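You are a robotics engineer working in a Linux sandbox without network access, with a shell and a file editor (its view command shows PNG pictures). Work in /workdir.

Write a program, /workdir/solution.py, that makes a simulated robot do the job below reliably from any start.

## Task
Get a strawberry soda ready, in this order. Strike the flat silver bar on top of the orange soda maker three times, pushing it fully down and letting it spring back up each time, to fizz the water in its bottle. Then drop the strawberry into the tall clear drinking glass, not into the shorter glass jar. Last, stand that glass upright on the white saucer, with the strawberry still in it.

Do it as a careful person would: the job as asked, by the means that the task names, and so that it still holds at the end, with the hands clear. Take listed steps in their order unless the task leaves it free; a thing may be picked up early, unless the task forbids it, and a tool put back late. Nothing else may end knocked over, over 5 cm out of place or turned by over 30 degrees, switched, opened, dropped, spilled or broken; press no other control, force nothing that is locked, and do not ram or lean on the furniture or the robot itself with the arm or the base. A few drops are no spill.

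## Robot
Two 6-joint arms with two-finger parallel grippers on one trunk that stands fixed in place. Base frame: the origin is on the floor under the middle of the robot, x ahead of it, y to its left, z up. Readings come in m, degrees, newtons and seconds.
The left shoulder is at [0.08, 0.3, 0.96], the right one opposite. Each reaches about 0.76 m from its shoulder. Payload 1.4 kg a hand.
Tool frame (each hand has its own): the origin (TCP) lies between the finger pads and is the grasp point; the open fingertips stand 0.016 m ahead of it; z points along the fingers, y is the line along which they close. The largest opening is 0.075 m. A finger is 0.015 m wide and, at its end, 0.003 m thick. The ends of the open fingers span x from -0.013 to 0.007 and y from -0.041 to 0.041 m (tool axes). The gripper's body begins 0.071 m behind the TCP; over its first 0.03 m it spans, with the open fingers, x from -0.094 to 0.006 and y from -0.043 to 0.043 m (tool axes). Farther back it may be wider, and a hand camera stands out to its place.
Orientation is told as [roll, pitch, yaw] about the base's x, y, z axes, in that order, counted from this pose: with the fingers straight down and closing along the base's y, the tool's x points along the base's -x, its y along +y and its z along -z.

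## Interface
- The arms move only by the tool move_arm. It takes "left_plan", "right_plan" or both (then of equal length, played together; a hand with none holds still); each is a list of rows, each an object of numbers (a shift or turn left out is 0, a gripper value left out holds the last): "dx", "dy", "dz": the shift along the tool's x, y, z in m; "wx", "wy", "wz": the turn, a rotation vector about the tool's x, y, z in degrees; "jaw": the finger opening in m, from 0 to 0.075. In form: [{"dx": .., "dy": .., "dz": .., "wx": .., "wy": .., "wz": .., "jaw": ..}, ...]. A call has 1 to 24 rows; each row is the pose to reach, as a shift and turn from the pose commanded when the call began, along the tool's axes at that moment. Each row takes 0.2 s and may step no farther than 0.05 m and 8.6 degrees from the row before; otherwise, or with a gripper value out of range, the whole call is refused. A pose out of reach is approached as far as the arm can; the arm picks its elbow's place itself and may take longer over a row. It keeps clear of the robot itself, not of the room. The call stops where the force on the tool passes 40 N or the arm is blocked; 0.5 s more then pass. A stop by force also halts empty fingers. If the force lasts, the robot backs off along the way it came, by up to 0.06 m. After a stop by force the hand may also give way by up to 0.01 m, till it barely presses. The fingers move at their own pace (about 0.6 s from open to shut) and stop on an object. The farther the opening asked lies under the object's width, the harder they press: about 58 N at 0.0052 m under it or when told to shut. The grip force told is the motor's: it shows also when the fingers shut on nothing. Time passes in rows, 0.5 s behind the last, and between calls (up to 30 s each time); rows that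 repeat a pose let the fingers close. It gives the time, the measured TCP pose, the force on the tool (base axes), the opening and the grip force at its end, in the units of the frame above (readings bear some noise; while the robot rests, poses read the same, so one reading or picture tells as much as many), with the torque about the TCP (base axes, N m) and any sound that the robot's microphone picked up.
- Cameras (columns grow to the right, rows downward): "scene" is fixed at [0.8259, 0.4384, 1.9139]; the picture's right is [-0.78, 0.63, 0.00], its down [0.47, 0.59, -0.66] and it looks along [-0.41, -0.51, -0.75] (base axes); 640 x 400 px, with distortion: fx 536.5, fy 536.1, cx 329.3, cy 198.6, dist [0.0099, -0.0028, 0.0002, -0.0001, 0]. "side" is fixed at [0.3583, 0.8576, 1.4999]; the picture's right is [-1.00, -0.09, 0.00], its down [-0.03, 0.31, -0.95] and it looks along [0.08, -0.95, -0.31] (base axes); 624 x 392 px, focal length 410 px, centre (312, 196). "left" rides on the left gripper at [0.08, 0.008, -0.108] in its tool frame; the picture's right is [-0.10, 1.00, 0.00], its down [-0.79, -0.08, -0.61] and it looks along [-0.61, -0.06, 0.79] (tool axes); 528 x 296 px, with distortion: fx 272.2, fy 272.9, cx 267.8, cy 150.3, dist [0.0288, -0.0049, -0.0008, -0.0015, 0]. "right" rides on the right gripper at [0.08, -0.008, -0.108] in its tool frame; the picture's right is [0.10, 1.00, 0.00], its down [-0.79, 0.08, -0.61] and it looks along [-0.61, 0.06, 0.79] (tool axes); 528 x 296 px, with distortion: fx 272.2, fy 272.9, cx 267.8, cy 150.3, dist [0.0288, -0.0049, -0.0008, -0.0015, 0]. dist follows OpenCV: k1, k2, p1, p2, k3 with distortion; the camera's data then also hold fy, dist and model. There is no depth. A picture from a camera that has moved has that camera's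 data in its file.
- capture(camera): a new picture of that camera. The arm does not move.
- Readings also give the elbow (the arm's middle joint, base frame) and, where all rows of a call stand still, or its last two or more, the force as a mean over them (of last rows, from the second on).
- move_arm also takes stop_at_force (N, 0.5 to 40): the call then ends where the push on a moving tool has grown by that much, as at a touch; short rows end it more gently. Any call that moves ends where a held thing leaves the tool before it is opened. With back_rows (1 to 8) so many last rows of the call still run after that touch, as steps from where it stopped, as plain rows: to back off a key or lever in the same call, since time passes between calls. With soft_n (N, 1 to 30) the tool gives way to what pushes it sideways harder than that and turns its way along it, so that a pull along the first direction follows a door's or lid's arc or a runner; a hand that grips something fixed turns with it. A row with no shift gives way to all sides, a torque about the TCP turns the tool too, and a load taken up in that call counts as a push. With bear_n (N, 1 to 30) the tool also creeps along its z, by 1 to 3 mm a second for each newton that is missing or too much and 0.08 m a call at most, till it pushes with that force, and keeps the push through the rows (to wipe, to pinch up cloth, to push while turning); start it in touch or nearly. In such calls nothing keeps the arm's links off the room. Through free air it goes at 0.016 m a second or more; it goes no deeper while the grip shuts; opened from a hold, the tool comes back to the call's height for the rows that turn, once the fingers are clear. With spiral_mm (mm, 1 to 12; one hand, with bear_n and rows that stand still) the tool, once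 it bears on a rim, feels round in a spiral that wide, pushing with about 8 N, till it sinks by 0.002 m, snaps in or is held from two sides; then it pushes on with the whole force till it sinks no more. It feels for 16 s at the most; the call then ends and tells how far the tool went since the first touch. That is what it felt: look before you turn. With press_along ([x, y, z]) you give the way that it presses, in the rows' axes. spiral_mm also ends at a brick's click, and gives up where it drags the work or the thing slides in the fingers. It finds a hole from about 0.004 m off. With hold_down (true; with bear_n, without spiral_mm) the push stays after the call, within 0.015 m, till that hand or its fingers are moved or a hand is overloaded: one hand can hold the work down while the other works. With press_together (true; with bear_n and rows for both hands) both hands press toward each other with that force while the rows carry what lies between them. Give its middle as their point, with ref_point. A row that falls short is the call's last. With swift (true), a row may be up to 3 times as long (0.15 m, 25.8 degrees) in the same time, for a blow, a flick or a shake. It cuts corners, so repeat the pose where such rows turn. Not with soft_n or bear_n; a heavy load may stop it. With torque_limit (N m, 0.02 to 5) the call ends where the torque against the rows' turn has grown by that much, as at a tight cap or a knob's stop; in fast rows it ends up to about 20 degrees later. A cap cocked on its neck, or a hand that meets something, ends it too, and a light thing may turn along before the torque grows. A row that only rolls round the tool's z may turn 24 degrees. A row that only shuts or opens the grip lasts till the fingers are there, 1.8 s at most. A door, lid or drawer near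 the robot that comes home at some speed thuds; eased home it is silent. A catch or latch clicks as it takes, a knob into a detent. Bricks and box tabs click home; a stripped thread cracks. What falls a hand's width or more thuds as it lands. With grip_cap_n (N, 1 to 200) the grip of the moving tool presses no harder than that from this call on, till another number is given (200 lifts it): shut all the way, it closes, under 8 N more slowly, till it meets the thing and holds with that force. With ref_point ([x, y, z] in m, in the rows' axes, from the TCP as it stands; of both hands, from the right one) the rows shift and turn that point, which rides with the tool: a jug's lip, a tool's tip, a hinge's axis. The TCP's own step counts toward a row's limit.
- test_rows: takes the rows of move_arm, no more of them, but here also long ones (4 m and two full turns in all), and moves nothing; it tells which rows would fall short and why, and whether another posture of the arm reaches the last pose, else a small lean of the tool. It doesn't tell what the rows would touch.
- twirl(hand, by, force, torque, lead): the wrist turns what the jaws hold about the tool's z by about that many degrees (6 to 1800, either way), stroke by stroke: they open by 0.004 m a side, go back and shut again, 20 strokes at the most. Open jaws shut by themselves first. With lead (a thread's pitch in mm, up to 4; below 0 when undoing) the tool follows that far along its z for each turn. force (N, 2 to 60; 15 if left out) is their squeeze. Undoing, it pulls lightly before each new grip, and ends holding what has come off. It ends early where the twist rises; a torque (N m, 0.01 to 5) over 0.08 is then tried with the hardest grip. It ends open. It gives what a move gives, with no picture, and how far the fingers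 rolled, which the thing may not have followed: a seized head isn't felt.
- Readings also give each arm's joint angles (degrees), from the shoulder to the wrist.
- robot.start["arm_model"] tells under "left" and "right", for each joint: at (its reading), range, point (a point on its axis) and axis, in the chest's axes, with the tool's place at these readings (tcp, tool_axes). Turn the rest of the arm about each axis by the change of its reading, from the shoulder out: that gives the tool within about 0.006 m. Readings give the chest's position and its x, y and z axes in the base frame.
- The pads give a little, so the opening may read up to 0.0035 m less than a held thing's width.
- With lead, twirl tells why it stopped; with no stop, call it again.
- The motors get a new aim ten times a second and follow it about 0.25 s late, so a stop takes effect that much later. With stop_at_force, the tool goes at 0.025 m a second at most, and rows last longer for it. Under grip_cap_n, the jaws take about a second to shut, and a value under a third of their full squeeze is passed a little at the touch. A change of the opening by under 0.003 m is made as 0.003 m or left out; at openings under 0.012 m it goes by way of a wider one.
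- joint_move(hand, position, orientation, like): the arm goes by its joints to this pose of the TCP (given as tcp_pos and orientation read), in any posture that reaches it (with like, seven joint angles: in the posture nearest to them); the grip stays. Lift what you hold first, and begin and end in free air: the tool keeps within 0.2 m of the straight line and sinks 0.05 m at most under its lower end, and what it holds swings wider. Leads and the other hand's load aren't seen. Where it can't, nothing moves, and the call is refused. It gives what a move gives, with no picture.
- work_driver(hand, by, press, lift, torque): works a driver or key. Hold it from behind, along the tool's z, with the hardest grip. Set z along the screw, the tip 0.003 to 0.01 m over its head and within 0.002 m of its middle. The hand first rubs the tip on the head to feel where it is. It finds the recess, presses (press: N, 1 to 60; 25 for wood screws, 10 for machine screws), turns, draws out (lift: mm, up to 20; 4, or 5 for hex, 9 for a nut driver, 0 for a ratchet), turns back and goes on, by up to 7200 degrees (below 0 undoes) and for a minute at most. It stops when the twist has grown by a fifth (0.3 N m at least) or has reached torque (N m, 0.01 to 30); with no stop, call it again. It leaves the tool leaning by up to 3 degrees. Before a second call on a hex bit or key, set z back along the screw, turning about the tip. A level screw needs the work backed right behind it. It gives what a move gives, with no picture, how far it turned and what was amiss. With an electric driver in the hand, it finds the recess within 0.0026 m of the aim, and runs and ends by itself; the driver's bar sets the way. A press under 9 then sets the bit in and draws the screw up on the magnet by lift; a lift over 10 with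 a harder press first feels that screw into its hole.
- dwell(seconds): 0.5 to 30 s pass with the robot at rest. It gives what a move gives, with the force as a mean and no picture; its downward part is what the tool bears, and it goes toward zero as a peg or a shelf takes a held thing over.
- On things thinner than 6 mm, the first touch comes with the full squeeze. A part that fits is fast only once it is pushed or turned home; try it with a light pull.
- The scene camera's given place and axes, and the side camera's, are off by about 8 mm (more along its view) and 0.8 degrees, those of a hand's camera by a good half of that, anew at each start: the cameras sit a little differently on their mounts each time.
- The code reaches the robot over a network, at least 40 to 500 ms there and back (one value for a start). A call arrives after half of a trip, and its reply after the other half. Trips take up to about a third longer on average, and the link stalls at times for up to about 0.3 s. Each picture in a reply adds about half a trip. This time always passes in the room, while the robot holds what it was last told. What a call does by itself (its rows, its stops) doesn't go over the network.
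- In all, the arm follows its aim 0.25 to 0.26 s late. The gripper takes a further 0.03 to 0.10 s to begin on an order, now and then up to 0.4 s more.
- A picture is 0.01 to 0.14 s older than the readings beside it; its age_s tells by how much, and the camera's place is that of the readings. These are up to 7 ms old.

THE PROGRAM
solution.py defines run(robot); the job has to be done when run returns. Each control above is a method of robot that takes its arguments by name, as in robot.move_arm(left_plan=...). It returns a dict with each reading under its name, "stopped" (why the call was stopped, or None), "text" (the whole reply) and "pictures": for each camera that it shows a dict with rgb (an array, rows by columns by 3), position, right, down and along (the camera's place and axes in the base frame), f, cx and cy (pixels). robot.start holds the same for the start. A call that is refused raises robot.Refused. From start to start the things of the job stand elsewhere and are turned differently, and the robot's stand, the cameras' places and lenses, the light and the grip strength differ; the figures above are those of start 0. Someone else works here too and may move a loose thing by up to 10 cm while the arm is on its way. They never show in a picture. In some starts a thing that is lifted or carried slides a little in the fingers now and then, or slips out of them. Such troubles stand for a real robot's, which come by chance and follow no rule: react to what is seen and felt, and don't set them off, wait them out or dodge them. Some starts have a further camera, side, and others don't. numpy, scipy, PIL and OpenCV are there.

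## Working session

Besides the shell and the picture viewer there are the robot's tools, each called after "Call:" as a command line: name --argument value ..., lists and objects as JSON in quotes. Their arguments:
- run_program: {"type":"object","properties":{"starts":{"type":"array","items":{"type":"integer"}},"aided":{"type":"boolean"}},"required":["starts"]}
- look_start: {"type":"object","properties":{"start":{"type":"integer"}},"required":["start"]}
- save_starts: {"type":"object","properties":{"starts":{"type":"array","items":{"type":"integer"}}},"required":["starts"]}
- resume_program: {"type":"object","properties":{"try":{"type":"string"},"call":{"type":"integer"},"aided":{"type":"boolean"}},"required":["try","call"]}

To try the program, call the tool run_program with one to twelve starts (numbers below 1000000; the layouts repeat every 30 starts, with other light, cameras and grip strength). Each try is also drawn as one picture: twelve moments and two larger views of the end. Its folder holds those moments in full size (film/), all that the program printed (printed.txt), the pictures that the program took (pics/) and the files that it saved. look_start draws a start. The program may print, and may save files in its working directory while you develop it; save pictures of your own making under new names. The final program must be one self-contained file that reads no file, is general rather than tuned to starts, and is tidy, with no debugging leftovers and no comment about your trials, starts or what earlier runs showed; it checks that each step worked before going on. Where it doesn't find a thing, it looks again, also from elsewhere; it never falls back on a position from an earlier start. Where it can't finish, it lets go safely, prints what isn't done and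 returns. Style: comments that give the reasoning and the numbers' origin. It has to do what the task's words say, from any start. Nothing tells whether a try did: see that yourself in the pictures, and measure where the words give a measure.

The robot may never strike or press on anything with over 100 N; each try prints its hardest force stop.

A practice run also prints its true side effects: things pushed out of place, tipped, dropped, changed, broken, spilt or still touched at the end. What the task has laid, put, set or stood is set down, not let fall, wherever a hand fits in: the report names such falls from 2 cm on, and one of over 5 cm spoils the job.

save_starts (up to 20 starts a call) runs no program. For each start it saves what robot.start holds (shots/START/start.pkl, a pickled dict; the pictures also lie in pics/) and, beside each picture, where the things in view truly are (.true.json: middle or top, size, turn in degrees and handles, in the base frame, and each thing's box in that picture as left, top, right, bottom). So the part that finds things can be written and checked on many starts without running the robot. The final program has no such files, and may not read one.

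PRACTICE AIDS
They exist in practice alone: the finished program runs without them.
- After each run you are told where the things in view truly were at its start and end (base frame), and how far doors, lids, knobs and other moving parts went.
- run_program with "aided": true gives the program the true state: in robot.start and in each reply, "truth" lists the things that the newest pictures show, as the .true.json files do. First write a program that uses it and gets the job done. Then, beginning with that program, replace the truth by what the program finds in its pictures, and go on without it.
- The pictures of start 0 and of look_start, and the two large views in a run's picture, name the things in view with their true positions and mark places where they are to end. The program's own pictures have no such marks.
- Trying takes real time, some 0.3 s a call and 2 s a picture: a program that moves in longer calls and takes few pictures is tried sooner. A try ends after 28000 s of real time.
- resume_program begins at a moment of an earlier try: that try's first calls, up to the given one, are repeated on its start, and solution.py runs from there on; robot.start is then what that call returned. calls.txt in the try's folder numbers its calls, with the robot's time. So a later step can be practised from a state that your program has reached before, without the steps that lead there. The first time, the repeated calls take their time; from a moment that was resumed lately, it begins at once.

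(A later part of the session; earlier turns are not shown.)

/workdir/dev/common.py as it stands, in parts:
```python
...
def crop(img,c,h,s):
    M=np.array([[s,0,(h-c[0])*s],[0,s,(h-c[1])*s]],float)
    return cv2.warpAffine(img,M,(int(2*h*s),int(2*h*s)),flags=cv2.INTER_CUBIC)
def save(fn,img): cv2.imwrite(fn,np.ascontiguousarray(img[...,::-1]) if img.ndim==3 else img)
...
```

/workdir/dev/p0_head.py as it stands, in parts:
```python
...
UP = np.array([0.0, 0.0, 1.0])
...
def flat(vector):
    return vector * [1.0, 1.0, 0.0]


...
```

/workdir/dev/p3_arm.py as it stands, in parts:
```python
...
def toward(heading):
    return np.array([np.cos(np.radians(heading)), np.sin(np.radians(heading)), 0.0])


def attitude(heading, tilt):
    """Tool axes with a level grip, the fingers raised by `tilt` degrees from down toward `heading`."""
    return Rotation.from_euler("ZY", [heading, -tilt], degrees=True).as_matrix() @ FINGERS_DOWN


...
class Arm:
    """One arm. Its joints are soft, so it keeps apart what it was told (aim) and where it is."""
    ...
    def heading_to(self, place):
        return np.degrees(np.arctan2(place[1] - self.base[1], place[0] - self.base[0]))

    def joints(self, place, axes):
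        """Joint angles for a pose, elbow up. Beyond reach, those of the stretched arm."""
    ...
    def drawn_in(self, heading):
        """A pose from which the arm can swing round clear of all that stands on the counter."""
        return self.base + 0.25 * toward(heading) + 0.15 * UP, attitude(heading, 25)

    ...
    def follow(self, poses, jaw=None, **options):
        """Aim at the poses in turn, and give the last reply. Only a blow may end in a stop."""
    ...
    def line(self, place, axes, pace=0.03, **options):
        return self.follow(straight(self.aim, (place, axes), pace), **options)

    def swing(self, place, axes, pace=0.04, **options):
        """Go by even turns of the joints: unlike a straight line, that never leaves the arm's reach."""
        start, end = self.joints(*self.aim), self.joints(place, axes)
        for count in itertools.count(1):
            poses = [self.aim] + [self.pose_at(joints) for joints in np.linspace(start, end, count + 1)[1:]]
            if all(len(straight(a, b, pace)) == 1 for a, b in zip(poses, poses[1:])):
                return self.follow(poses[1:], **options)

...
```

Call:
run_program --starts '[36,52,41]'

```text
start 36: the program ran to its end; ended at 290 s after 261 calls; force stops 0; side effects: none; picture: runs/098_start36/film.png
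truly, at the start (base frame, m): soda maker lever middle [0.766, 0.22, 1.245], turned to -0.0 degrees (shut 0.0, open 8.0); strawberry middle [0.459, 0.263, 0.905], turned 101.0 degrees; water glass middle [0.55, 0.098, 0.945], turned -168.0 degrees; saucer middle [0.492, 0.396, 0.902], turned -27.0 degrees; berry bowl middle [0.53, -0.5, 0.916], turned 90.0 degrees; spoon drawer middle [0.601, -0.135, 0.748], slid to 0.0 (shut 0.0, open 0.359); utensil drawer middle [0.6, 0.45, 0.748], slid to 0.0 (shut 0.0, open 0.359); scrub brush middle [0.51, 0.64, 0.925], turned 90.0 degrees; ice maker water jug middle [0.709, -0.256, 0.995], turned -90.0 degrees; soda maker bottle middle [0.73, 0.22, 1.012], turned -90.0 degrees; ice bin middle [0.71, -0.144, 0.965], turned -90.0 degrees
truly, at the end (base frame, m): soda maker lever middle [0.766, 0.22, 1.245], turned to -0.0 degrees (shut 0.0, open 8.0); strawberry middle [0.459, 0.263, 0.905], turned 101.0 degrees; water glass middle [0.55, 0.098, 0.945], turned -168.0 degrees; saucer middle [0.492, 0.396, 0.902], turned -27.0 degrees; berry bowl middle [0.53, -0.5, 0.916], turned 90.0 degrees; spoon drawer middle [0.601, -0.135, 0.748], slid to 0.0 (shut 0.0, open 0.359); dinner roll middle [0.491, 1.119, 0.91]; yogurt starter cup middle [0.55, 0.94, 0.92], turned 90.0 degrees; ice maker water jug middle [0.709, -0.256, 0.995], turned -90.0 degrees; dinner roll middle [0.491, 1.23, 0.911]; ice bin middle [0.71, -0.144, 0.965], turned -90.0 degrees
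truly, parts that move: soda maker lever turns from 0 (shut) to 8 (open) degrees: -0 at the start, -0 to -0 on the way, -0 at the end; spoon drawer slides from 0 (shut) to 359 (open) mm: 0 at the start, 0 to 0 on the way, 0 at the end; utensil drawer slides from 0 (shut) to 359 (open) mm: 0 at the start, 0 to 0 on the way, 0 at the end; soda maker seal slides from 0 (shut) to 8 (open) mm: -0 at the start, -0 to -0 on the way, -0 at the end
 1, 1]
   50 [50.6, 50.6, 50.6, 50.6, 50.6, 50.6, 50.6] [2, 2, 2, 2, 2, 2, 2]
   45 [45.3, 45.3, 45.3, 45.3, 45.2, 45.2, 45.2] [3, 3, 3, 3, 3, 3, 3]
   40 [40.8, 40.8, 40.8, 40.8, 40.8, 40.8, 40.7] [2, 2, 2, 2, 2, 2, 2]
   35 [35.7, 35.4, 35.4, 35.4, 35.4, 35.3, 35.3] [4, 4, 4, 4, 4, 4, 4]
z 1.27 tilt 105
   62 [62.3, 62.3, 62.3, 62.3, 62.3, 62.3, 62.3] [1, 2, 2, 2, 2, 2, 2]
   55 [56.1, 56.1, 56.1, 56.1, 56.1, 56.1, 56.0] [2, 3, 3, 3, 3, 3, 3]
   50 [51.4, 51.4, 51.4, 51.4, 51.4, 51.3, 51.3] [3, 3, 3, 3, 3, 3, 3]
   45 [45.8, 45.7, 45.6, 45.6, 45.6, 45.6, 45.6] [4, 4, 4, 5, 5, 5, 5]
   40 [41.3, 41.1, 41.1, 41.1, 41.1, 41.1, 41.1] [4, 5, 5, 5, 5, 5, 5]
   35 [36.5, 36.5, 36.4, 36.4, 36.4, 36.4, 36.4] [4, 4, 4, 4, 4, 4, 4]
z 1.27 tilt 115
   62 [62.9, 62.9, 62.9, 62.9, 62.9, 62.9, 62.8] [0, 0, 0, 0, 0, 0, 0]
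   55 [55.9, 55.9, 55.9, 55.8, 55.8, 55.8, 55.8] [4, 4, 4, 4, 4, 4, 4]
   50 [50.4, 50.4, 50.4, 50.4, 50.4, 50.4, 50.4] [6, 6, 6, 6, 6, 6, 6]
   45 [46.9, 46.3, 46.2, 46.2, 46.2, 46.2, 46.2] [4, 4, 5, 5, 5, 5, 5]
   40 [41.2, 41.2, 41.2, 40.6, 40.6, 40.5, 40.5] [5, 5, 5, 6, 6, 6, 6]
   35 [35.4, 35.4, 35.4, 35.4, 35.4, 35.4, 35.4] [5, 6, 6, 6, 6, 6, 6]
z 0.91 tilt 20
   62 [62.8, 62.5, 62.5, 62.5, 62.5, 62.4, 62.4] [3, 3, 3, 3, 3, 3, 3]
   55 [55.6, 55.6, 55.6, 55.6, 55.5, 55.5, 55.5] [3, 3, 3, 3, 3, 3, 3]
   50 [51.2, 51.2, 51.2, 51.2, 51.2, 51.2, 51.1] [3, 3, 3, 3, 3, 3, 3]
   45 [45.7, 45.7, 45.7, 45.7, 45.7, 45.6, 45.6] [3, 3, 3, 3, 3, 3, 3]
   40 [40.0, 40.0, 40.0, 40.0, 40.0, 39.9, 39.9] [4, 4, 4, 4, 4, 4, 4]
   35 [34.8, 34.8, 34.8, 34.8, 34.8, 34.8, 34.8] [5, 5, 5, 5, 5, 5, 5]
z 1.055 tilt 25
   62 [63.1, 62.9, 62.9, 62.9, 62.9, 62.9, 62.9] [-1, 0, 0, 0, 0, 0, 0]
   55 [56.3, 56.3, 56.3, 56.2, 56.2, 56.2, 56.2] [0, 0, 0, 0, 0, 0, 1]
   50 [51.1, 51.1, 51.1, 51.0, 51.0, 51.0, 51.0] [1, 1, 1, 2, 2, 2, 2]
   45 [45.0, 45.0, 45.0, 45.0, 45.0, 45.0, 44.9] [3, 3, 3, 3, 3, 3, 3]
   40 [40.0, 40.0, 40.0, 40.0, 40.0, 40.0, 40.0] [3, 3, 3, 3, 3, 3, 3]
   35 [35.5, 35.5, 35.4, 35.4, 35.4, 35.4, 35.4] [3, 3, 3, 3, 3, 3, 3]
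z 0.95 tilt 55
   62 [62.9, 62.9, 62.9, 62.9, 62.9, 62.9, 62.9] [3, 3, 3, 3, 3, 3, 4]
   55 [55.7, 55.7, 55.7, 55.6, 55.6, 55.6, 55.6] [5, 5, 5, 5, 5, 5, 5]
   50 [50.2, 50.2, 50.2, 50.2, 50.2, 50.2, 50.2] [6, 6, 6, 6, 6, 6, 6]
   45 [45.4, 45.4, 45.4, 45.4, 45.4, 45.4, 45.4] [6, 6, 6, 6, 6, 6, 6]
   40 [39.8, 39.8, 39.8, 39.7, 39.7, 39.7, 39.7] [6, 7, 7, 7, 7, 7, 7]
   35 [34.3, 34.3, 34.3, 34.3, 34.3, 34.3, 34.3] [7, 7, 7, 7, 7, 7, 7]

start 52: the program ran to its end; ended at 288 s after 261 calls; force stops 0; side effects: none; picture: runs/098_start52/film.png
truly, at the start (base frame, m): soda maker lever middle [0.716, 0.02, 1.245], turned to -0.0 degrees (shut 0.0, open 8.0); strawberry middle [0.5, -0.026, 0.905], turned -40.0 degrees; water glass middle [0.388, -0.132, 0.945], turned 135.0 degrees; saucer middle [0.518, 0.106, 0.902], turned -1.0 degrees; scrub brush middle [0.46, 0.44, 0.925], turned 90.0 degrees; utensil drawer middle [0.55, 0.25, 0.748], slid to 0.0 (shut 0.0, open 0.359); spoon drawer middle [0.551, -0.335, 0.748], slid to 0.0 (shut 0.0, open 0.359); ice bin middle [0.66, -0.344, 0.965], turned -90.0 degrees; ice maker water jug middle [0.659, -0.456, 0.995], turned -90.0 degrees; filtered water jug middle [0.715, 0.3, 0.964], turned -90.0 degrees; gravity water filter middle [0.73, 0.3, 0.989], turned -90.0 degrees; berry bowl middle [0.48, -0.7, 0.916], turned 90.0 degrees; wrap drawer middle [0.545, 0.25, 0.518], slid to 0.0 (shut 0.0, open 0.359)
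truly, at the end (base frame, m): soda maker lever middle [0.716, 0.02, 1.245], turned to -0.0 degrees (shut 0.0, open 8.0); strawberry middle [0.5, -0.026, 0.905], turned -40.0 degrees; water glass middle [0.388, -0.132, 0.945], turned 135.0 degrees; saucer middle [0.518, 0.106, 0.902], turned -1.0 degrees; spoon drawer middle [0.551, -0.335, 0.748], slid to 0.0 (shut 0.0, open 0.359); ice bin middle [0.66, -0.344, 0.965], turned -90.0 degrees; ice maker water jug middle [0.659, -0.456, 0.995], turned -90.0 degrees; candle drawer middle [0.552, 0.815, 0.748], slid to 0.0 (shut 0.0, open 0.359); berry bowl middle [0.48, -0.7, 0.916], turned 90.0 degrees
truly, parts that move: soda maker lever turns from 0 (shut) to 8 (open) degrees: -0 at the start, -0 to -0 on the way, -0 at the end; utensil drawer slides from 0 (shut) to 359 (open) mm: 0 at the start, 0 to 0 on the way, 0 at the end; spoon drawer slides from 0 (shut) to 359 (open) mm: 0 at the start, 0 to 0 on the way, 0 at the end; wrap drawer slides from 0 (shut) to 359 (open) mm: 0 at the start, 0 to 0 on the way, 0 at the end; candle drawer slides from 0 (shut) to 359 (open) mm: 0 at the start, 0 to 0 on the way, 0 at the end
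2]
   50 [51.2, 51.2, 51.2, 51.2, 51.2, 51.2, 51.2] [1, 2, 2, 2, 2, 2, 2]
   45 [46.1, 45.8, 45.8, 45.8, 45.8, 45.8, 45.8] [2, 3, 3, 3, 3, 3, 3]
   40 [41.1, 40.9, 40.9, 40.9, 40.8, 40.8, 40.8] [2, 3, 3, 3, 3, 3, 3]
   35 [36.3, 36.3, 36.3, 36.3, 36.3, 36.3, 36.3] [2, 2, 2, 3, 3, 3, 3]
z 1.27 tilt 105
   62 [62.5, 62.5, 62.4, 62.4, 62.4, 62.4, 62.4] [2, 3, 3, 3, 3, 3, 3]
   55 [55.5, 55.4, 55.4, 55.4, 55.4, 55.3, 55.3] [4, 4, 4, 4, 4, 4, 4]
   50 [50.6, 50.6, 50.6, 50.5, 50.5, 50.5, 50.5] [5, 5, 5, 5, 5, 5, 5]
   45 [45.7, 45.7, 45.7, 45.7, 45.7, 45.6, 45.6] [5, 5, 5, 5, 5, 5, 5]
   40 [41.3, 41.3, 41.3, 41.3, 41.3, 41.3, 41.2] [5, 5, 5, 5, 5, 5, 5]
   35 [35.3, 35.3, 35.3, 35.3, 35.3, 35.3, 35.3] [5, 6, 6, 6, 6, 6, 6]
z 1.27 tilt 115
   62 [62.7, 62.7, 62.7, 62.7, 62.7, 62.6, 62.6] [-1, -1, -1, -1, -1, 0, 0]
   55 [55.6, 55.6, 55.6, 55.6, 55.6, 55.6, 55.6] [5, 5, 5, 5, 5, 5, 5]
   50 [50.6, 50.6, 50.5, 50.5, 50.5, 50.5, 50.5] [5, 6, 6, 6, 6, 6, 6]
   45 [46.0, 45.9, 45.9, 45.9, 45.9, 45.9, 45.9] [5, 6, 6, 6, 6, 6, 6]
   40 [40.8, 40.8, 40.7, 40.7, 40.7, 40.7, 40.7] [5, 5, 6, 6, 6, 6, 6]
   35 [35.7, 35.7, 35.7, 35.6, 35.6, 35.6, 35.6] [6, 6, 6, 6, 6, 6, 6]
z 0.91 tilt 20
   62 [62.9, 62.7, 62.7, 62.6, 62.6, 62.6, 62.6] [3, 4, 4, 4, 4, 5, 5]
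   55 [56.0, 56.0, 56.0, 56.0, 56.0, 56.0, 55.9] [3, 3, 3, 3, 3, 3, 3]
   50 [50.2, 50.2, 50.2, 50.1, 50.1, 50.1, 50.1] [4, 4, 4, 4, 4, 4, 4]
   45 [45.2, 45.2, 45.2, 45.1, 45.1, 45.1, 45.1] [4, 4, 4, 4, 4, 4, 4]
   40 [40.9, 40.9, 40.9, 40.9, 40.9, 40.8, 40.8] [4, 4, 4, 4, 4, 4, 4]
   35 [35.4, 35.4, 35.4, 35.4, 35.4, 35.4, 35.4] [4, 4, 4, 4, 4, 4, 4]
z 1.055 tilt 25
   62 [62.9, 62.9, 62.9, 62.9, 62.9, 62.9, 62.8] [0, 0, 0, 0, 1, 1, 1]
   55 [55.9, 55.7, 55.7, 55.6, 55.6, 55.6, 55.6] [1, 2, 2, 2, 2, 2, 2]
   50 [50.6, 50.6, 50.6, 50.6, 50.6, 50.6, 50.6] [2, 2, 2, 2, 2, 2, 2]
   45 [46.1, 45.8, 45.8, 45.7, 45.7, 45.7, 45.7] [2, 2, 2, 2, 2, 2, 2]
   40 [41.7, 41.7, 41.7, 41.7, 41.7, 41.7, 41.7] [1, 1, 1, 1, 1, 1, 1]
   35 [36.1, 36.1, 36.1, 36.1, 36.1, 36.1, 36.1] [2, 2, 2, 2, 2, 2, 2]
z 0.95 tilt 55
   62 [62.7, 62.5, 62.5, 62.5, 62.5, 62.5, 62.4] [1, 2, 2, 2, 2, 2, 2]
   55 [55.2, 55.2, 55.1, 55.1, 55.1, 55.1, 55.1] [5, 5, 5, 5, 5, 5, 5]
   50 [50.6, 50.6, 50.6, 50.6, 50.6, 50.6, 50.6] [5, 5, 5, 5, 5, 5, 5]
   45 [45.1, 45.1, 45.1, 45.1, 45.1, 45.1, 45.1] [6, 6, 6, 6, 6, 6, 6]
   40 [40.0, 40.0, 39.9, 39.9, 39.9, 39.9, 39.9] [7, 7, 7, 7, 7, 7, 7]
   35 [35.0, 35.0, 35.0, 35.0, 35.0, 35.0, 35.0] [7, 6, 6, 6, 6, 6, 6]

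start 41: the program ran to its end; ended at 325 s after 261 calls; force stops 0; side effects: none; picture: runs/098_start41/film.png
truly, at the start (base frame, m): soda maker lever middle [0.716, 0.02, 1.245], turned to -0.0 degrees (shut 0.0, open 8.0); strawberry middle [0.471, 0.039, 0.905], turned 8.0 degrees; water glass middle [0.495, -0.141, 0.945], turned 120.0 degrees; saucer middle [0.424, 0.22, 0.902], turned 73.0 degrees; scrub brush middle [0.46, 0.44, 0.925], turned 90.0 degrees; spoon drawer middle [0.551, -0.335, 0.748], slid to 0.0 (shut 0.0, open 0.359); utensil drawer middle [0.55, 0.25, 0.748], slid to 0.0 (shut 0.0, open 0.359); yogurt jar middle [0.53, 0.58, 0.933], turned -90.0 degrees; ice bin middle [0.66, -0.344, 0.965], turned -90.0 degrees; ice maker water jug middle [0.659, -0.456, 0.995], turned -90.0 degrees; yogurt maker button middle [0.638, 0.53, 0.934], slid to -0.0 (shut 0.0, open 0.004); filtered water jug middle [0.715, 0.3, 0.964], turned -90.0 degrees; gravity water filter middle [0.73, 0.3, 0.989], turned -90.0 degrees; wrap drawer middle [0.545, 0.25, 0.518], slid to 0.0 (shut 0.0, open 0.359)
truly, at the end (base frame, m): soda maker lever middle [0.716, 0.02, 1.245], turned to -0.0 degrees (shut 0.0, open 8.0); strawberry middle [0.471, 0.039, 0.905], turned 8.0 degrees; water glass middle [0.495, -0.141, 0.945], turned 120.0 degrees; saucer middle [0.424, 0.22, 0.902], turned 73.0 degrees; dinner roll middle [0.441, 0.919, 0.91]; dinner roll middle [0.441, 1.03, 0.911]; spoon drawer middle [0.551, -0.335, 0.748], slid to 0.0 (shut 0.0, open 0.359); ice bin middle [0.66, -0.344, 0.965], turned -90.0 degrees; yogurt starter cup middle [0.5, 0.74, 0.92], turned 90.0 degrees; ice maker water jug middle [0.659, -0.456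, 0.995], turned -90.0 degrees; green saucepan middle [0.45, 1.25, 0.946], turned -90.0 degrees; candle drawer middle [0.552, 0.815, 0.748], slid to 0.0 (shut 0.0, open 0.359)
truly, parts that move: soda maker lever turns from 0 (shut) to 8 (open) degrees: -0 at the start, -0 to -0 on the way, -0 at the end; spoon drawer slides from 0 (shut) to 359 (open) mm: 0 at the start, 0 to 0 on the way, 0 at the end; utensil drawer slides from 0 (shut) to 359 (open) mm: 0 at the start, 0 to 0 on the way, 0 at the end; yogurt maker button slides from 0 (shut) to 4 (open) mm: -0 at the start, -0 to -0 on the way, -0 at the end; wrap drawer slides from 0 (shut) to 359 (open) mm: 0 at the start, 0 to 0 on the way, 0 at the end; candle drawer slides from 0 (shut) to 359 (open) mm: 0 at the start, 0 to 0 on the way, 0 at the end
, 2, 2]
   50 [50.7, 50.7, 50.7, 50.7, 50.7, 50.7, 50.7] [3, 3, 3, 3, 3, 3, 3]
   45 [47.3, 47.3, 47.3, 47.3, 47.3, 47.3, 47.2] [2, 2, 2, 2, 2, 2, 2]
   40 [42.0, 42.0, 41.9, 41.9, 41.9, 41.9, 41.9] [3, 3, 3, 3, 3, 3, 3]
   35 [36.0, 36.0, 36.0, 36.0, 36.0, 36.0, 35.9] [3, 4, 4, 4, 4, 4, 4]
z 1.27 tilt 105
   62 [62.7, 62.5, 62.5, 62.5, 62.5, 62.5, 62.5] [1, 1, 2, 2, 2, 2, 2]
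   55 [56.3, 55.9, 55.6, 55.6, 55.6, 55.6, 55.6] [3, 4, 4, 4, 4, 4, 4]
   50 [51.2, 51.2, 51.2, 51.2, 51.2, 51.1, 51.1] [4, 4, 4, 4, 4, 5, 5]
   45 [45.4, 45.4, 45.4, 45.4, 45.3, 45.3, 45.3] [4, 5, 5, 5, 5, 5, 5]
   40 [41.1, 41.1, 41.1, 41.1, 41.1, 41.0, 41.0] [5, 6, 6, 6, 6, 6, 6]
   35 [35.6, 35.6, 35.6, 35.5, 35.5, 35.5, 35.5] [6, 6, 6, 6, 6, 6, 7]
z 1.27 tilt 115
   62 [62.3, 62.3, 62.2, 62.2, 62.2, 62.2, 62.2] [2, 3, 3, 3, 3, 3, 3]
   55 [55.4, 55.4, 55.4, 55.4, 55.4, 55.4, 55.3] [4, 5, 5, 5, 5, 5, 5]
   50 [49.8, 49.8, 49.8, 49.7, 49.7, 49.7, 49.7] [5, 5, 5, 5, 6, 6, 6]
   45 [45.4, 45.4, 45.4, 45.4, 45.4, 45.4, 45.4] [5, 6, 6, 6, 6, 6, 6]
   40 [40.3, 40.3, 40.3, 40.3, 40.3, 40.3, 40.3] [6, 6, 6, 6, 6, 6, 6]
   35 [34.7, 34.7, 34.6, 34.6, 34.6, 34.6, 34.6] [7, 7, 7, 7, 7, 7, 7]
z 0.91 tilt 20
   62 [63.6, 63.6, 63.6, 63.6, 63.5, 63.5, 63.5] [1, 1, 1, 1, 1, 1, 1]
   55 [56.9, 56.9, 56.9, 56.9, 56.9, 56.8, 56.8] [2, 2, 2, 2, 2, 3, 3]
   50 [52.3, 52.3, 52.2, 52.2, 52.2, 52.2, 52.2] [2, 2, 2, 2, 2, 2, 2]
   45 [47.9, 47.9, 47.9, 47.8, 47.8, 47.8, 47.8] [4, 4, 4, 4, 4, 4, 4]
   40 [42.9, 42.9, 42.9, 42.9, 42.8, 42.8, 42.8] [4, 4, 4, 4, 4, 4, 4]
   35 [38.9, 38.8, 38.8, 38.8, 38.8, 38.8, 38.7] [4, 4, 4, 4, 4, 4, 4]
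z 1.055 tilt 25
   62 [63.8, 63.8, 63.8, 63.7, 63.7, 63.7, 63.7] [0, 0, 0, 0, 0, 0, 0]
   55 [56.9, 56.9, 56.9, 56.9, 56.9, 56.9, 56.8] [1, 1, 1, 1, 1, 1, 1]
   50 [51.7, 51.7, 51.7, 51.7, 51.7, 51.4, 51.4] [1, 2, 2, 2, 2, 2, 2]
   45 [46.0, 46.0, 46.0, 46.0, 46.0, 46.0, 46.0] [3, 3, 3, 3, 3, 3, 3]
   40 [41.8, 41.8, 41.8, 41.7, 41.7, 41.7, 41.7] [3, 3, 3, 3, 3, 3, 3]
   35 [37.8, 37.8, 37.8, 37.8, 37.8, 37.8, 37.8] [3, 3, 3, 3, 3, 3, 3]
z 0.95 tilt 55
   62 [62.0, 62.0, 62.0, 62.0, 62.0, 62.0, 61.9] [5, 5, 5, 5, 5, 5, 5]
   55 [55.3, 55.3, 55.3, 55.3, 55.2, 55.2, 55.2] [7, 7, 7, 7, 7, 7, 7]
   50 [50.0, 50.0, 50.0, 50.0, 50.0, 50.0, 50.0] [7, 7, 7, 7, 7, 7, 7]
   45 [45.5, 45.5, 45.4, 45.4, 45.4, 45.4, 45.4] [7, 7, 7, 7, 7, 7, 7]
   40 [39.1, 39.1, 39.0, 39.0, 39.0, 39.0, 39.0] [7, 7, 7, 7, 7, 7, 7]
   35 [34.7, 34.7, 34.7, 34.7, 34.7, 34.7, 34.7] [7, 7, 7, 7, 7, 7, 7]
```

```bash
cd /workdir/dev; ls ../runs/097_start36/pics | grep png | tr '\n' ' '; cat ../runs/097_start36/calls.txt | head -70 | cut -c1-160; python3 - <<'E'
from PIL import Image
import glob
fs=sorted(glob.glob('/workdir/runs/097_start36/pics/*_left.png'))
fs=[f for f in fs if not f.endswith('000_left.png')][-42:]
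pick=[fs[i] for i in (0,3,6,7,10,13,14,17,20,21,27,28)]
out=Image.new('RGB',(528*3,296*4))
for i,f in enumerate(pick): out.paste(Image.open(f),((i%3)*528,(i//3)*296))
out.resize((1320,987)).save('o.png')
E
```

```text
056_left.png 057_left.png 058_left.png 059_left.png 060_left.png 061_left.png 062_left.png 066_left.png 067_left.png 068_left.png 069_left.png 070_left.png 071_left.png 072_left.png 076_left.png 077_left.png 078_left.png 079_left.png 080_left.png 081_left.png 082_left.png 086_left.png 087_left.png 088_left.png 089_left.png 090_left.png 091_left.png 092_left.png 096_left.png 097_left.png 098_left.png 099_left.png 100_left.png 101_left.png 102_left.png 106_left.png 107_left.png 108_left.png 109_left.png 110_left.png 111_left.png 112_left.png 1 1.4 s move_arm
2 2.3 s move_arm
3 3.3 s move_arm
4 4.9 s move_arm
5 6.4 s move_arm
6 7.4 s move_arm
7 8.3 s move_arm
8 9.9 s move_arm
9 11.5 s move_arm
10 11.5 s capture
11 13.3 s move_arm
12 13.4 s capture
13 15.0 s move_arm
14 15.0 s capture
15 15.1 s capture
16 15.2 s capture
17 16.3 s move_arm
18 19.1 s move_arm
19 20.6 s move_arm
20 20.7 s capture
21 22.5 s move_arm
22 22.5 s capture
23 24.1 s move_arm
24 24.1 s capture
25 24.2 s capture
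26 24.3 s capture
27 55.1 s move_arm
28 57.9 s move_arm
29 58.6 s move_arm
30 60.4 s move_arm
31 62.1 s move_arm
32 62.2 s capture
33 64.1 s move_arm
34 65.1 s move_arm
35 66.6 s move_arm
36 66.7 s capture
37 68.4 s move_arm
38 68.4 s capture
39 70.1 s move_arm
40 70.2 s capture
41 74.0 s move_arm
42 75.1 s move_arm
43 76.7 s move_arm
44 76.7 s capture
45 78.8 s move_arm
46 78.8 s capture
47 78.9 s capture
48 79.0 s capture
49 79.1 s capture
50 79.2 s capture
51 79.3 s capture
52 79.3 s capture
53 80.4 s dwell
54 84.5 s move_arm
55 84.5 s capture
56 84.6 s capture
57 84.7 s capture
58 84.8 s capture
59 84.9 s capture
60 85.0 s capture
61 85.0 s capture
62 86.1 s dwell
63 90.2 s move_arm
64 90.2 s capture
65 90.3 s capture
66 90.4 s capture
67 90.5 s capture
68 90.5 s capture
69 90.6 s capture
70 90.7 s capture
```

View /workdir/dev/o.png

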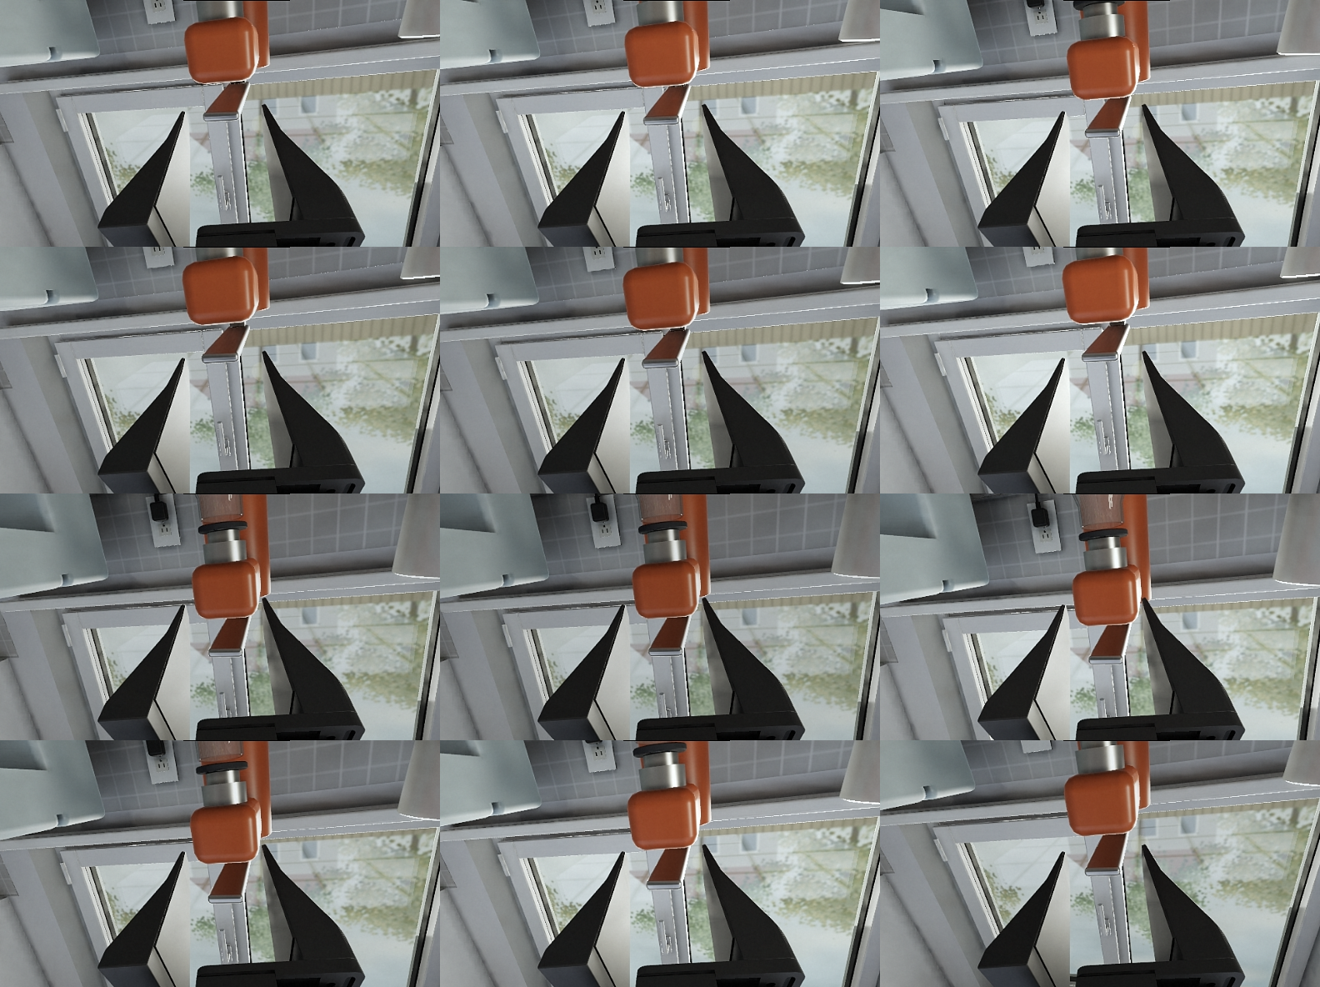

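```bash
cd /workdir/dev; cat > rig23.py <<'E'

def note(*a, **k): pass
def run(robot):
    arm = Arm(robot, "left")
    def grey(): return cv2.cvtColor(robot.capture(camera='left')['pictures']['left']['rgb'], cv2.COLOR_RGB2GRAY)[:110].astype(np.float32)
    arm.line(arm.place - 0.04 * toward(-6), attitude(-6, 70))
    for z, tilt, h in ((1.197, 65, -6), (1.197, 65, 15), (1.215, 90, -6)):
        print('z', z, 'tilt', tilt, 'h', h)
        for e in (55, 48, 43, 39, 35, 30):
            rs = np.arange(0.2, 0.8, 0.0005); axes = attitude(h, tilt)
            places = [flat(arm.base) + r * toward(h) + z * UP for r in rs]
            p = places[int(np.argmin([abs(np.degrees(arm.joints(q, axes)[2]) - e) for q in places]))]
            if tilt == 90: p, axes = [flat(arm.base) + np.linalg.norm(flat(p - arm.base)) * toward(40) + z * UP, attitude(40, tilt)]
            if tilt == 90 and e == 55: arm.swing(*arm.drawn_in(15)); arm.swing(*arm.drawn_in(40))
            r = arm.swing(p, axes); es = [r['left_joint angles'][3]]; ims = [grey()]
            for _ in range(3):
                r = robot.dwell(seconds=0.5); es.append(r['left_joint angles'][3]); ims.append(grey())
            print('  ', e, es, [round(cv2.phaseCorrelate(ims[-1], im)[0][1], 1) for im in ims], r['left_force'])
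        arm.swing(*arm.drawn_in(arm.heading_to(arm.place)))
E
cat p0_head.py p1_vis.py p2_find.py p3_arm.py rig23.py > ../solution.py
```

```text
(no output)
```

Call:
resume_program --try "095_start36" --call 45 --aided true

```text
start 36: the program ran to its end; ended at 173 s after 150 calls; force stops 0; side effects: none; picture: runs/099_start36/film.png
truly, at the start (base frame, m): soda maker lever middle [0.766, 0.22, 1.245], turned to -0.0 degrees (shut 0.0, open 8.0); strawberry middle [0.459, 0.263, 0.905], turned 101.0 degrees; water glass middle [0.55, 0.098, 0.945], turned -168.0 degrees; saucer middle [0.492, 0.396, 0.902], turned -27.0 degrees; berry bowl middle [0.53, -0.5, 0.916], turned 90.0 degrees; spoon drawer middle [0.601, -0.135, 0.748], slid to 0.0 (shut 0.0, open 0.359); utensil drawer middle [0.6, 0.45, 0.748], slid to 0.0 (shut 0.0, open 0.359); scrub brush middle [0.51, 0.64, 0.925], turned 90.0 degrees; ice maker water jug middle [0.709, -0.256, 0.995], turned -90.0 degrees; soda maker bottle middle [0.73, 0.22, 1.012], turned -90.0 degrees; ice bin middle [0.71, -0.144, 0.965], turned -90.0 degrees
truly, at the end (base frame, m): soda maker lever middle [0.766, 0.22, 1.245], turned to -0.0 degrees (shut 0.0, open 8.0); strawberry middle [0.459, 0.263, 0.905], turned 101.0 degrees; water glass middle [0.55, 0.098, 0.945], turned -168.0 degrees; saucer middle [0.492, 0.396, 0.902], turned -27.0 degrees; berry bowl middle [0.53, -0.5, 0.916], turned 90.0 degrees; scrub brush middle [0.51, 0.64, 0.925], turned 90.0 degrees
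truly, parts that move: soda maker lever turns from 0 (shut) to 8 (open) degrees: -0 at the start, -0 to -0 on the way, -0 at the end; spoon drawer slides from 0 (shut) to 359 (open) mm: 0 at the start, 0 to 0 on the way, 0 at the end; utensil drawer slides from 0 (shut) to 359 (open) mm: 0 at the start, 0 to 0 on the way, 0 at the end; soda maker seal slides from 0 (shut) to 8 (open) mm: -0 at the start, -0 to -0 on the way, -0 at the end; water filter tap turns from 0 (shut) to 90 (open) degrees: -0 at the start, -0 to -0 on the way, -0 at the end; yogurt maker lid turns from 0 (shut) to 100 (open) degrees: -0 at the start, -0 to -0 on the way, -0 at the end; air fryer timer dial turns from 0 (shut) to 270 (open) degrees: 0 at the start, 0 to 0 on the way, 0 at the end
z 1.197 tilt 65 h -6
   55 [57.0, 57.0, 57.0, 56.9] [-1.0, -0.0, -0.0, 0.0] [-4.3, -0.5, -3.3]
   48 [50.3, 50.3, 50.3, 50.3] [0.2, 0.1, 0.1, 0.0] [-5.1, 0.5, -4.9]
   43 [44.6, 44.6, 44.6, 44.6] [0.1, 0.1, 0.0, 0.0] [-6.1, 0.1, -4.9]
   39 [41.0, 41.0, 41.0, 40.9] [0.1, 0.1, 0.0, 0.0] [-4.8, 0.2, -4.1]
   35 [37.1, 37.1, 37.1, 37.1] [-0.1, -0.0, -0.0, 0.0] [-3.8, 0.5, -1.1]
   30 [32.6, 32.6, 32.6, 32.6] [-0.3, -0.2, -0.1, 0.0] [0.2, -0.5, 0.7]
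z 1.197 tilt 65 h 15
   55 [55.0, 55.1, 55.1, 55.1] [0.6, 0.0, 0.0, 0.0] [-2.0, -1.6, -0.8]
   48 [48.6, 48.6, 48.6, 48.6] [-0.1, -0.0, 0.0, 0.0] [-2.5, -1.6, -0.7]
   43 [43.9, 43.9, 43.9, 43.9] [-0.0, 0.0, -0.0, -0.0] [-3.7, -0.7, -2.8]
   39 [40.3, 40.3, 40.3, 40.3] [-0.0, -0.0, 0.0, 0.0] [-4.8, -1.9, -3.4]
   35 [37.0, 36.9, 36.9, 36.9] [-0.1, 0.0, 0.0, 0.0] [-3.6, -1.8, -3.0]
   30 [29.9, 29.8, 29.8, 29.8] [-0.2, -0.1, -0.1, 0.0] [1.6, 0.0, 3.0]
z 1.215 tilt 90 h -6
   55 [56.4, 56.3, 56.3, 56.3] [-0.0, -0.0, 0.0, 0.0] [-3.6, -1.8, -2.3]
   48 [48.8, 48.8, 48.8, 48.8] [0.0, 0.0, 0.0, 0.0] [-4.7, -4.0, -3.5]
   43 [44.1, 44.0, 43.9, 43.9] [0.1, 0.0, 0.0, 0.0] [-4.8, -4.0, -3.6]
   39 [40.2, 40.1, 40.1, 40.1] [0.0, 0.0, 0.0, 0.0] [-5.1, -4.2, -3.2]
   35 [35.9, 35.8, 35.8, 35.8] [0.0, 0.0, 0.0, 0.0] [-4.4, -3.4, -3.1]
   30 [29.1, 29.5, 29.5, 29.5] [-7.0, -0.1, -0.0, 0.0] [0.4, 1.0, 1.2]
```

```bash
cd /workdir/dev; cat > rig23.py <<'E'

def note(*a, **k): pass
def run(robot):
    arm = Arm(robot, "left")
    def grey(): return cv2.cvtColor(robot.capture(camera='left')['pictures']['left']['rgb'], cv2.COLOR_RGB2GRAY)[:110].astype(np.float32)
    arm.line(arm.place - 0.04 * toward(-6), attitude(-6, 70))
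    def pose(e, z=1.197, tilt=65, h=-6):
        rs = np.arange(0.2, 0.8, 0.0002); axes = attitude(h, tilt)
        places = [flat(arm.base) + r * toward(h) + z * UP for r in rs]
        return places[int(np.argmin([abs(np.degrees(arm.joints(q, axes)[2]) - e) for q in places]))], axes
    for e0, e1, rows in ((77, 35, 3), (77, 35, 5), (77, 35, 10), (77, 45, 3), (77, 55, 2), (55, 35, 1), (55, 35, 3), (35, 55, 1), (60, 45, 1), (45, 60, 1), (45, 35, 1), (35, 25, 1), (35, 25, 5), (25, 35, 1), (25, 35, 5)):
        arm.swing(*pose(e0), pace=0.004); robot.dwell(seconds=3)
        r = arm.follow([pose(e) for e in np.linspace(e0, e1, rows + 1)[1:]]); t0 = r['time_s']
        es = [r['left_joint angles'][3]]; ims = [grey()]
        for s in (0.5, 0.5, 3):
            r = robot.dwell(seconds=s); es.append(r['left_joint angles'][3]); ims.append(grey())
        print(e0, e1, rows, es, [round(cv2.phaseCorrelate(ims[-1], im)[0][1], 1) for im in ims[:-1]])
E
cat p0_head.py p1_vis.py p2_find.py p3_arm.py rig23.py > ../solution.py
```

```text
(no output)
```

Call:
resume_program --try "095_start36" --call 45 --aided true

```text
start 36: the program crashed; ended at 89 s after 4 calls; force stops 0; side effects: none; picture: runs/100_start36/film.png
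truly, at the start (base frame, m): soda maker lever middle [0.766, 0.22, 1.245], turned to -0.0 degrees (shut 0.0, open 8.0); strawberry middle [0.459, 0.263, 0.905], turned 101.0 degrees; water glass middle [0.55, 0.098, 0.945], turned -168.0 degrees; saucer middle [0.492, 0.396, 0.902], turned -27.0 degrees; berry bowl middle [0.53, -0.5, 0.916], turned 90.0 degrees; spoon drawer middle [0.601, -0.135, 0.748], slid to 0.0 (shut 0.0, open 0.359); utensil drawer middle [0.6, 0.45, 0.748], slid to 0.0 (shut 0.0, open 0.359); scrub brush middle [0.51, 0.64, 0.925], turned 90.0 degrees; ice maker water jug middle [0.709, -0.256, 0.995], turned -90.0 degrees; soda maker bottle middle [0.73, 0.22, 1.012], turned -90.0 degrees; ice bin middle [0.71, -0.144, 0.965], turned -90.0 degrees
truly, at the end (base frame, m): soda maker lever middle [0.766, 0.22, 1.245], turned to -0.0 degrees (shut 0.0, open 8.0); strawberry middle [0.459, 0.263, 0.905], turned 101.0 degrees; water glass middle [0.55, 0.098, 0.945], turned -168.0 degrees; saucer middle [0.492, 0.396, 0.902], turned -27.0 degrees; soda maker seal middle [0.73, 0.22, 1.138], slid to -0.0 (shut 0.0, open 0.008); soda maker bottle middle [0.73, 0.22, 1.012], turned -90.0 degrees; berry bowl middle [0.53, -0.5, 0.916], turned 90.0 degrees; water filter tap middle [0.73, 0.467, 1.068], turned to -0.0 degrees (shut 0.0, open 90.0); soda maker middle [0.78, 0.22, 1.055], turned -90.0 degrees; water filter crock middle [0.78, 0.5, 1.143], turned -90.0 degrees
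truly, parts that move: soda maker lever turns from 0 (shut) to 8 (open) degrees: -0 at the start, -0 to -0 on the way, -0 at the end; spoon drawer slides from 0 (shut) to 359 (open) mm: 0 at the start, 0 to 0 on the way, 0 at the end; utensil drawer slides from 0 (shut) to 359 (open) mm: 0 at the start, 0 to 0 on the way, 0 at the end; soda maker seal slides from 0 (shut) to 8 (open) mm: -0 at the start, -0 to -0 on the way, -0 at the end; water filter tap turns from 0 (shut) to 90 (open) degrees: -0 at the start, -0 to -0 on the way, -0 at the end
Traceback (most recent call last):
  File "solution.py", line 717, in run
    r = arm.follow([pose(e) for e in np.linspace(e0, e1, rows + 1)[1:]]); t0 = r['time_s']
  File "solution.py", line 596, in follow
    reply = self.robot.move_arm(**{self.side + "_plan": rows}, **options)
Refused: row 1 steps farther than a row can; nothing moved
```

```bash
cd /workdir/dev; sed -i 's/((77, 35, 3), (77, 35, 5), (77, 35, 10), (77, 45, 3), (77, 55, 2),/((77, 35, 4), (77, 35, 6), (77, 35, 12), (77, 45, 3), (77, 55, 2),/' rig23.py; cat p0_head.py p1_vis.py p2_find.py p3_arm.py rig23.py > ../solution.py
```

```text
(no output)
```

Call:
resume_program --try "095_start36" --call 45 --aided true

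```text
start 36: the program ran to its end; ended at 300 s after 155 calls; force stops 0; side effects: none; picture: runs/101_start36/film.png
truly, at the start (base frame, m): soda maker lever middle [0.766, 0.22, 1.245], turned to -0.0 degrees (shut 0.0, open 8.0); strawberry middle [0.459, 0.263, 0.905], turned 101.0 degrees; water glass middle [0.55, 0.098, 0.945], turned -168.0 degrees; saucer middle [0.492, 0.396, 0.902], turned -27.0 degrees; berry bowl middle [0.53, -0.5, 0.916], turned 90.0 degrees; spoon drawer middle [0.601, -0.135, 0.748], slid to 0.0 (shut 0.0, open 0.359); utensil drawer middle [0.6, 0.45, 0.748], slid to 0.0 (shut 0.0, open 0.359); scrub brush middle [0.51, 0.64, 0.925], turned 90.0 degrees; ice maker water jug middle [0.709, -0.256, 0.995], turned -90.0 degrees; soda maker bottle middle [0.73, 0.22, 1.012], turned -90.0 degrees; ice bin middle [0.71, -0.144, 0.965], turned -90.0 degrees
truly, at the end (base frame, m): soda maker lever middle [0.766, 0.22, 1.245], turned to -0.0 degrees (shut 0.0, open 8.0); strawberry middle [0.459, 0.263, 0.905], turned 101.0 degrees; water glass middle [0.55, 0.098, 0.945], turned -168.0 degrees; saucer middle [0.492, 0.396, 0.902], turned -27.0 degrees; soda maker seal middle [0.73, 0.22, 1.138], slid to -0.0 (shut 0.0, open 0.008); soda maker bottle middle [0.73, 0.22, 1.012], turned -90.0 degrees; soda maker middle [0.78, 0.22, 1.055], turned -90.0 degrees; water filter tap middle [0.73, 0.467, 1.068], turned to -0.0 degrees (shut 0.0, open 90.0); water filter crock middle [0.78, 0.5, 1.143], turned -90.0 degrees; berry bowl middle [0.53, -0.5, 0.916], turned 90.0 degrees; gravity water filter middle [0.78, 0.5, 0.989], turned -90.0 degrees; filtered water jug middle [0.765, 0.5, 0.964], turned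 -90.0 degrees
truly, parts that move: soda maker lever turns from 0 (shut) to 8 (open) degrees: -0 at the start, -0 to -0 on the way, -0 at the end; spoon drawer slides from 0 (shut) to 359 (open) mm: 0 at the start, 0 to 0 on the way, 0 at the end; utensil drawer slides from 0 (shut) to 359 (open) mm: 0 at the start, 0 to 0 on the way, 0 at the end; soda maker seal slides from 0 (shut) to 8 (open) mm: -0 at the start, -0 to -0 on the way, -0 at the end; water filter tap turns from 0 (shut) to 90 (open) degrees: -0 at the start, -0 to -0 on the way, -0 at the end
77 35 4 [37.2, 36.9, 36.9, 37.0] [0.0, -0.7, -0.5]
77 35 6 [37.4, 36.9, 36.9, 37.0] [-1.6, -0.9, -0.8]
77 35 12 [37.8, 37.7, 37.7, 37.7] [0.1, 0.1, 0.1]
77 45 3 [45.8, 45.8, 45.8, 45.8] [-0.8, -0.5, -0.3]
77 55 2 [57.0, 57.0, 56.9, 56.9] [0.3, 0.2, 0.2]
55 35 1 [35.7, 35.0, 35.1, 35.1] [-0.1, -0.2, -0.2]
55 35 3 [36.3, 35.9, 35.9, 36.0] [-0.0, -0.8, -0.6]
35 55 1 [57.2, 57.7, 57.7, 57.6] [0.1, 0.9, 0.7]
60 45 1 [45.8, 45.4, 45.4, 45.4] [-3.3, -0.5, -0.4]
45 60 1 [61.5, 61.8, 61.8, 61.7] [1.1, 0.8, 0.6]
45 35 1 [35.7, 34.9, 34.9, 34.9] [0.1, -0.3, -0.3]
35 25 1 [25.9, 25.9, 25.9, 26.0] [0.2, -0.2, -0.1]
35 25 5 [26.0, 26.5, 26.6, 26.6] [-0.3, -0.7, -0.6]
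25 35 1 [36.6, 37.0, 37.0, 36.9] [-0.1, 0.5, 0.4]
25 35 5 [37.4, 36.8, 36.8, 36.8] [-0.3, 0.6, 0.4]
```

```bash
cd /workdir/dev; ls ../runs/097_start36/film ../runs/101_start36/film; python3 - <<'E'
from PIL import Image, ImageDraw
import glob,os
fs=sorted(glob.glob('/workdir/runs/097_start36/film/*.png'))
out=Image.new('RGB',(1440,1200))
for i,f in enumerate(fs):
    c=Image.open(f).crop((220,110,560,320)).resize((480,300),Image.LANCZOS); ImageDraw.Draw(c).text((5,5),os.path.basename(f),fill=(255,255,0))
    out.paste(c,((i%3)*480,(i//3)*300))
out.save('o.png')
E
```

```text
../runs/097_start36/film:
00_77s.png
01_84s.png
02_84s.png
03_90s.png
04_90s.png
05_96s.png
06_96s.png
07_102s.png
08_102s.png
09_108s.png
10_108s.png
11_110s.png

../runs/101_start36/film:
00_77s.png
01_90s.png
02_102s.png
03_117s.png
04_133s.png
05_153s.png
06_176s.png
07_198s.png
08_222s.png
09_250s.png
10_281s.png
11_300s.png
```

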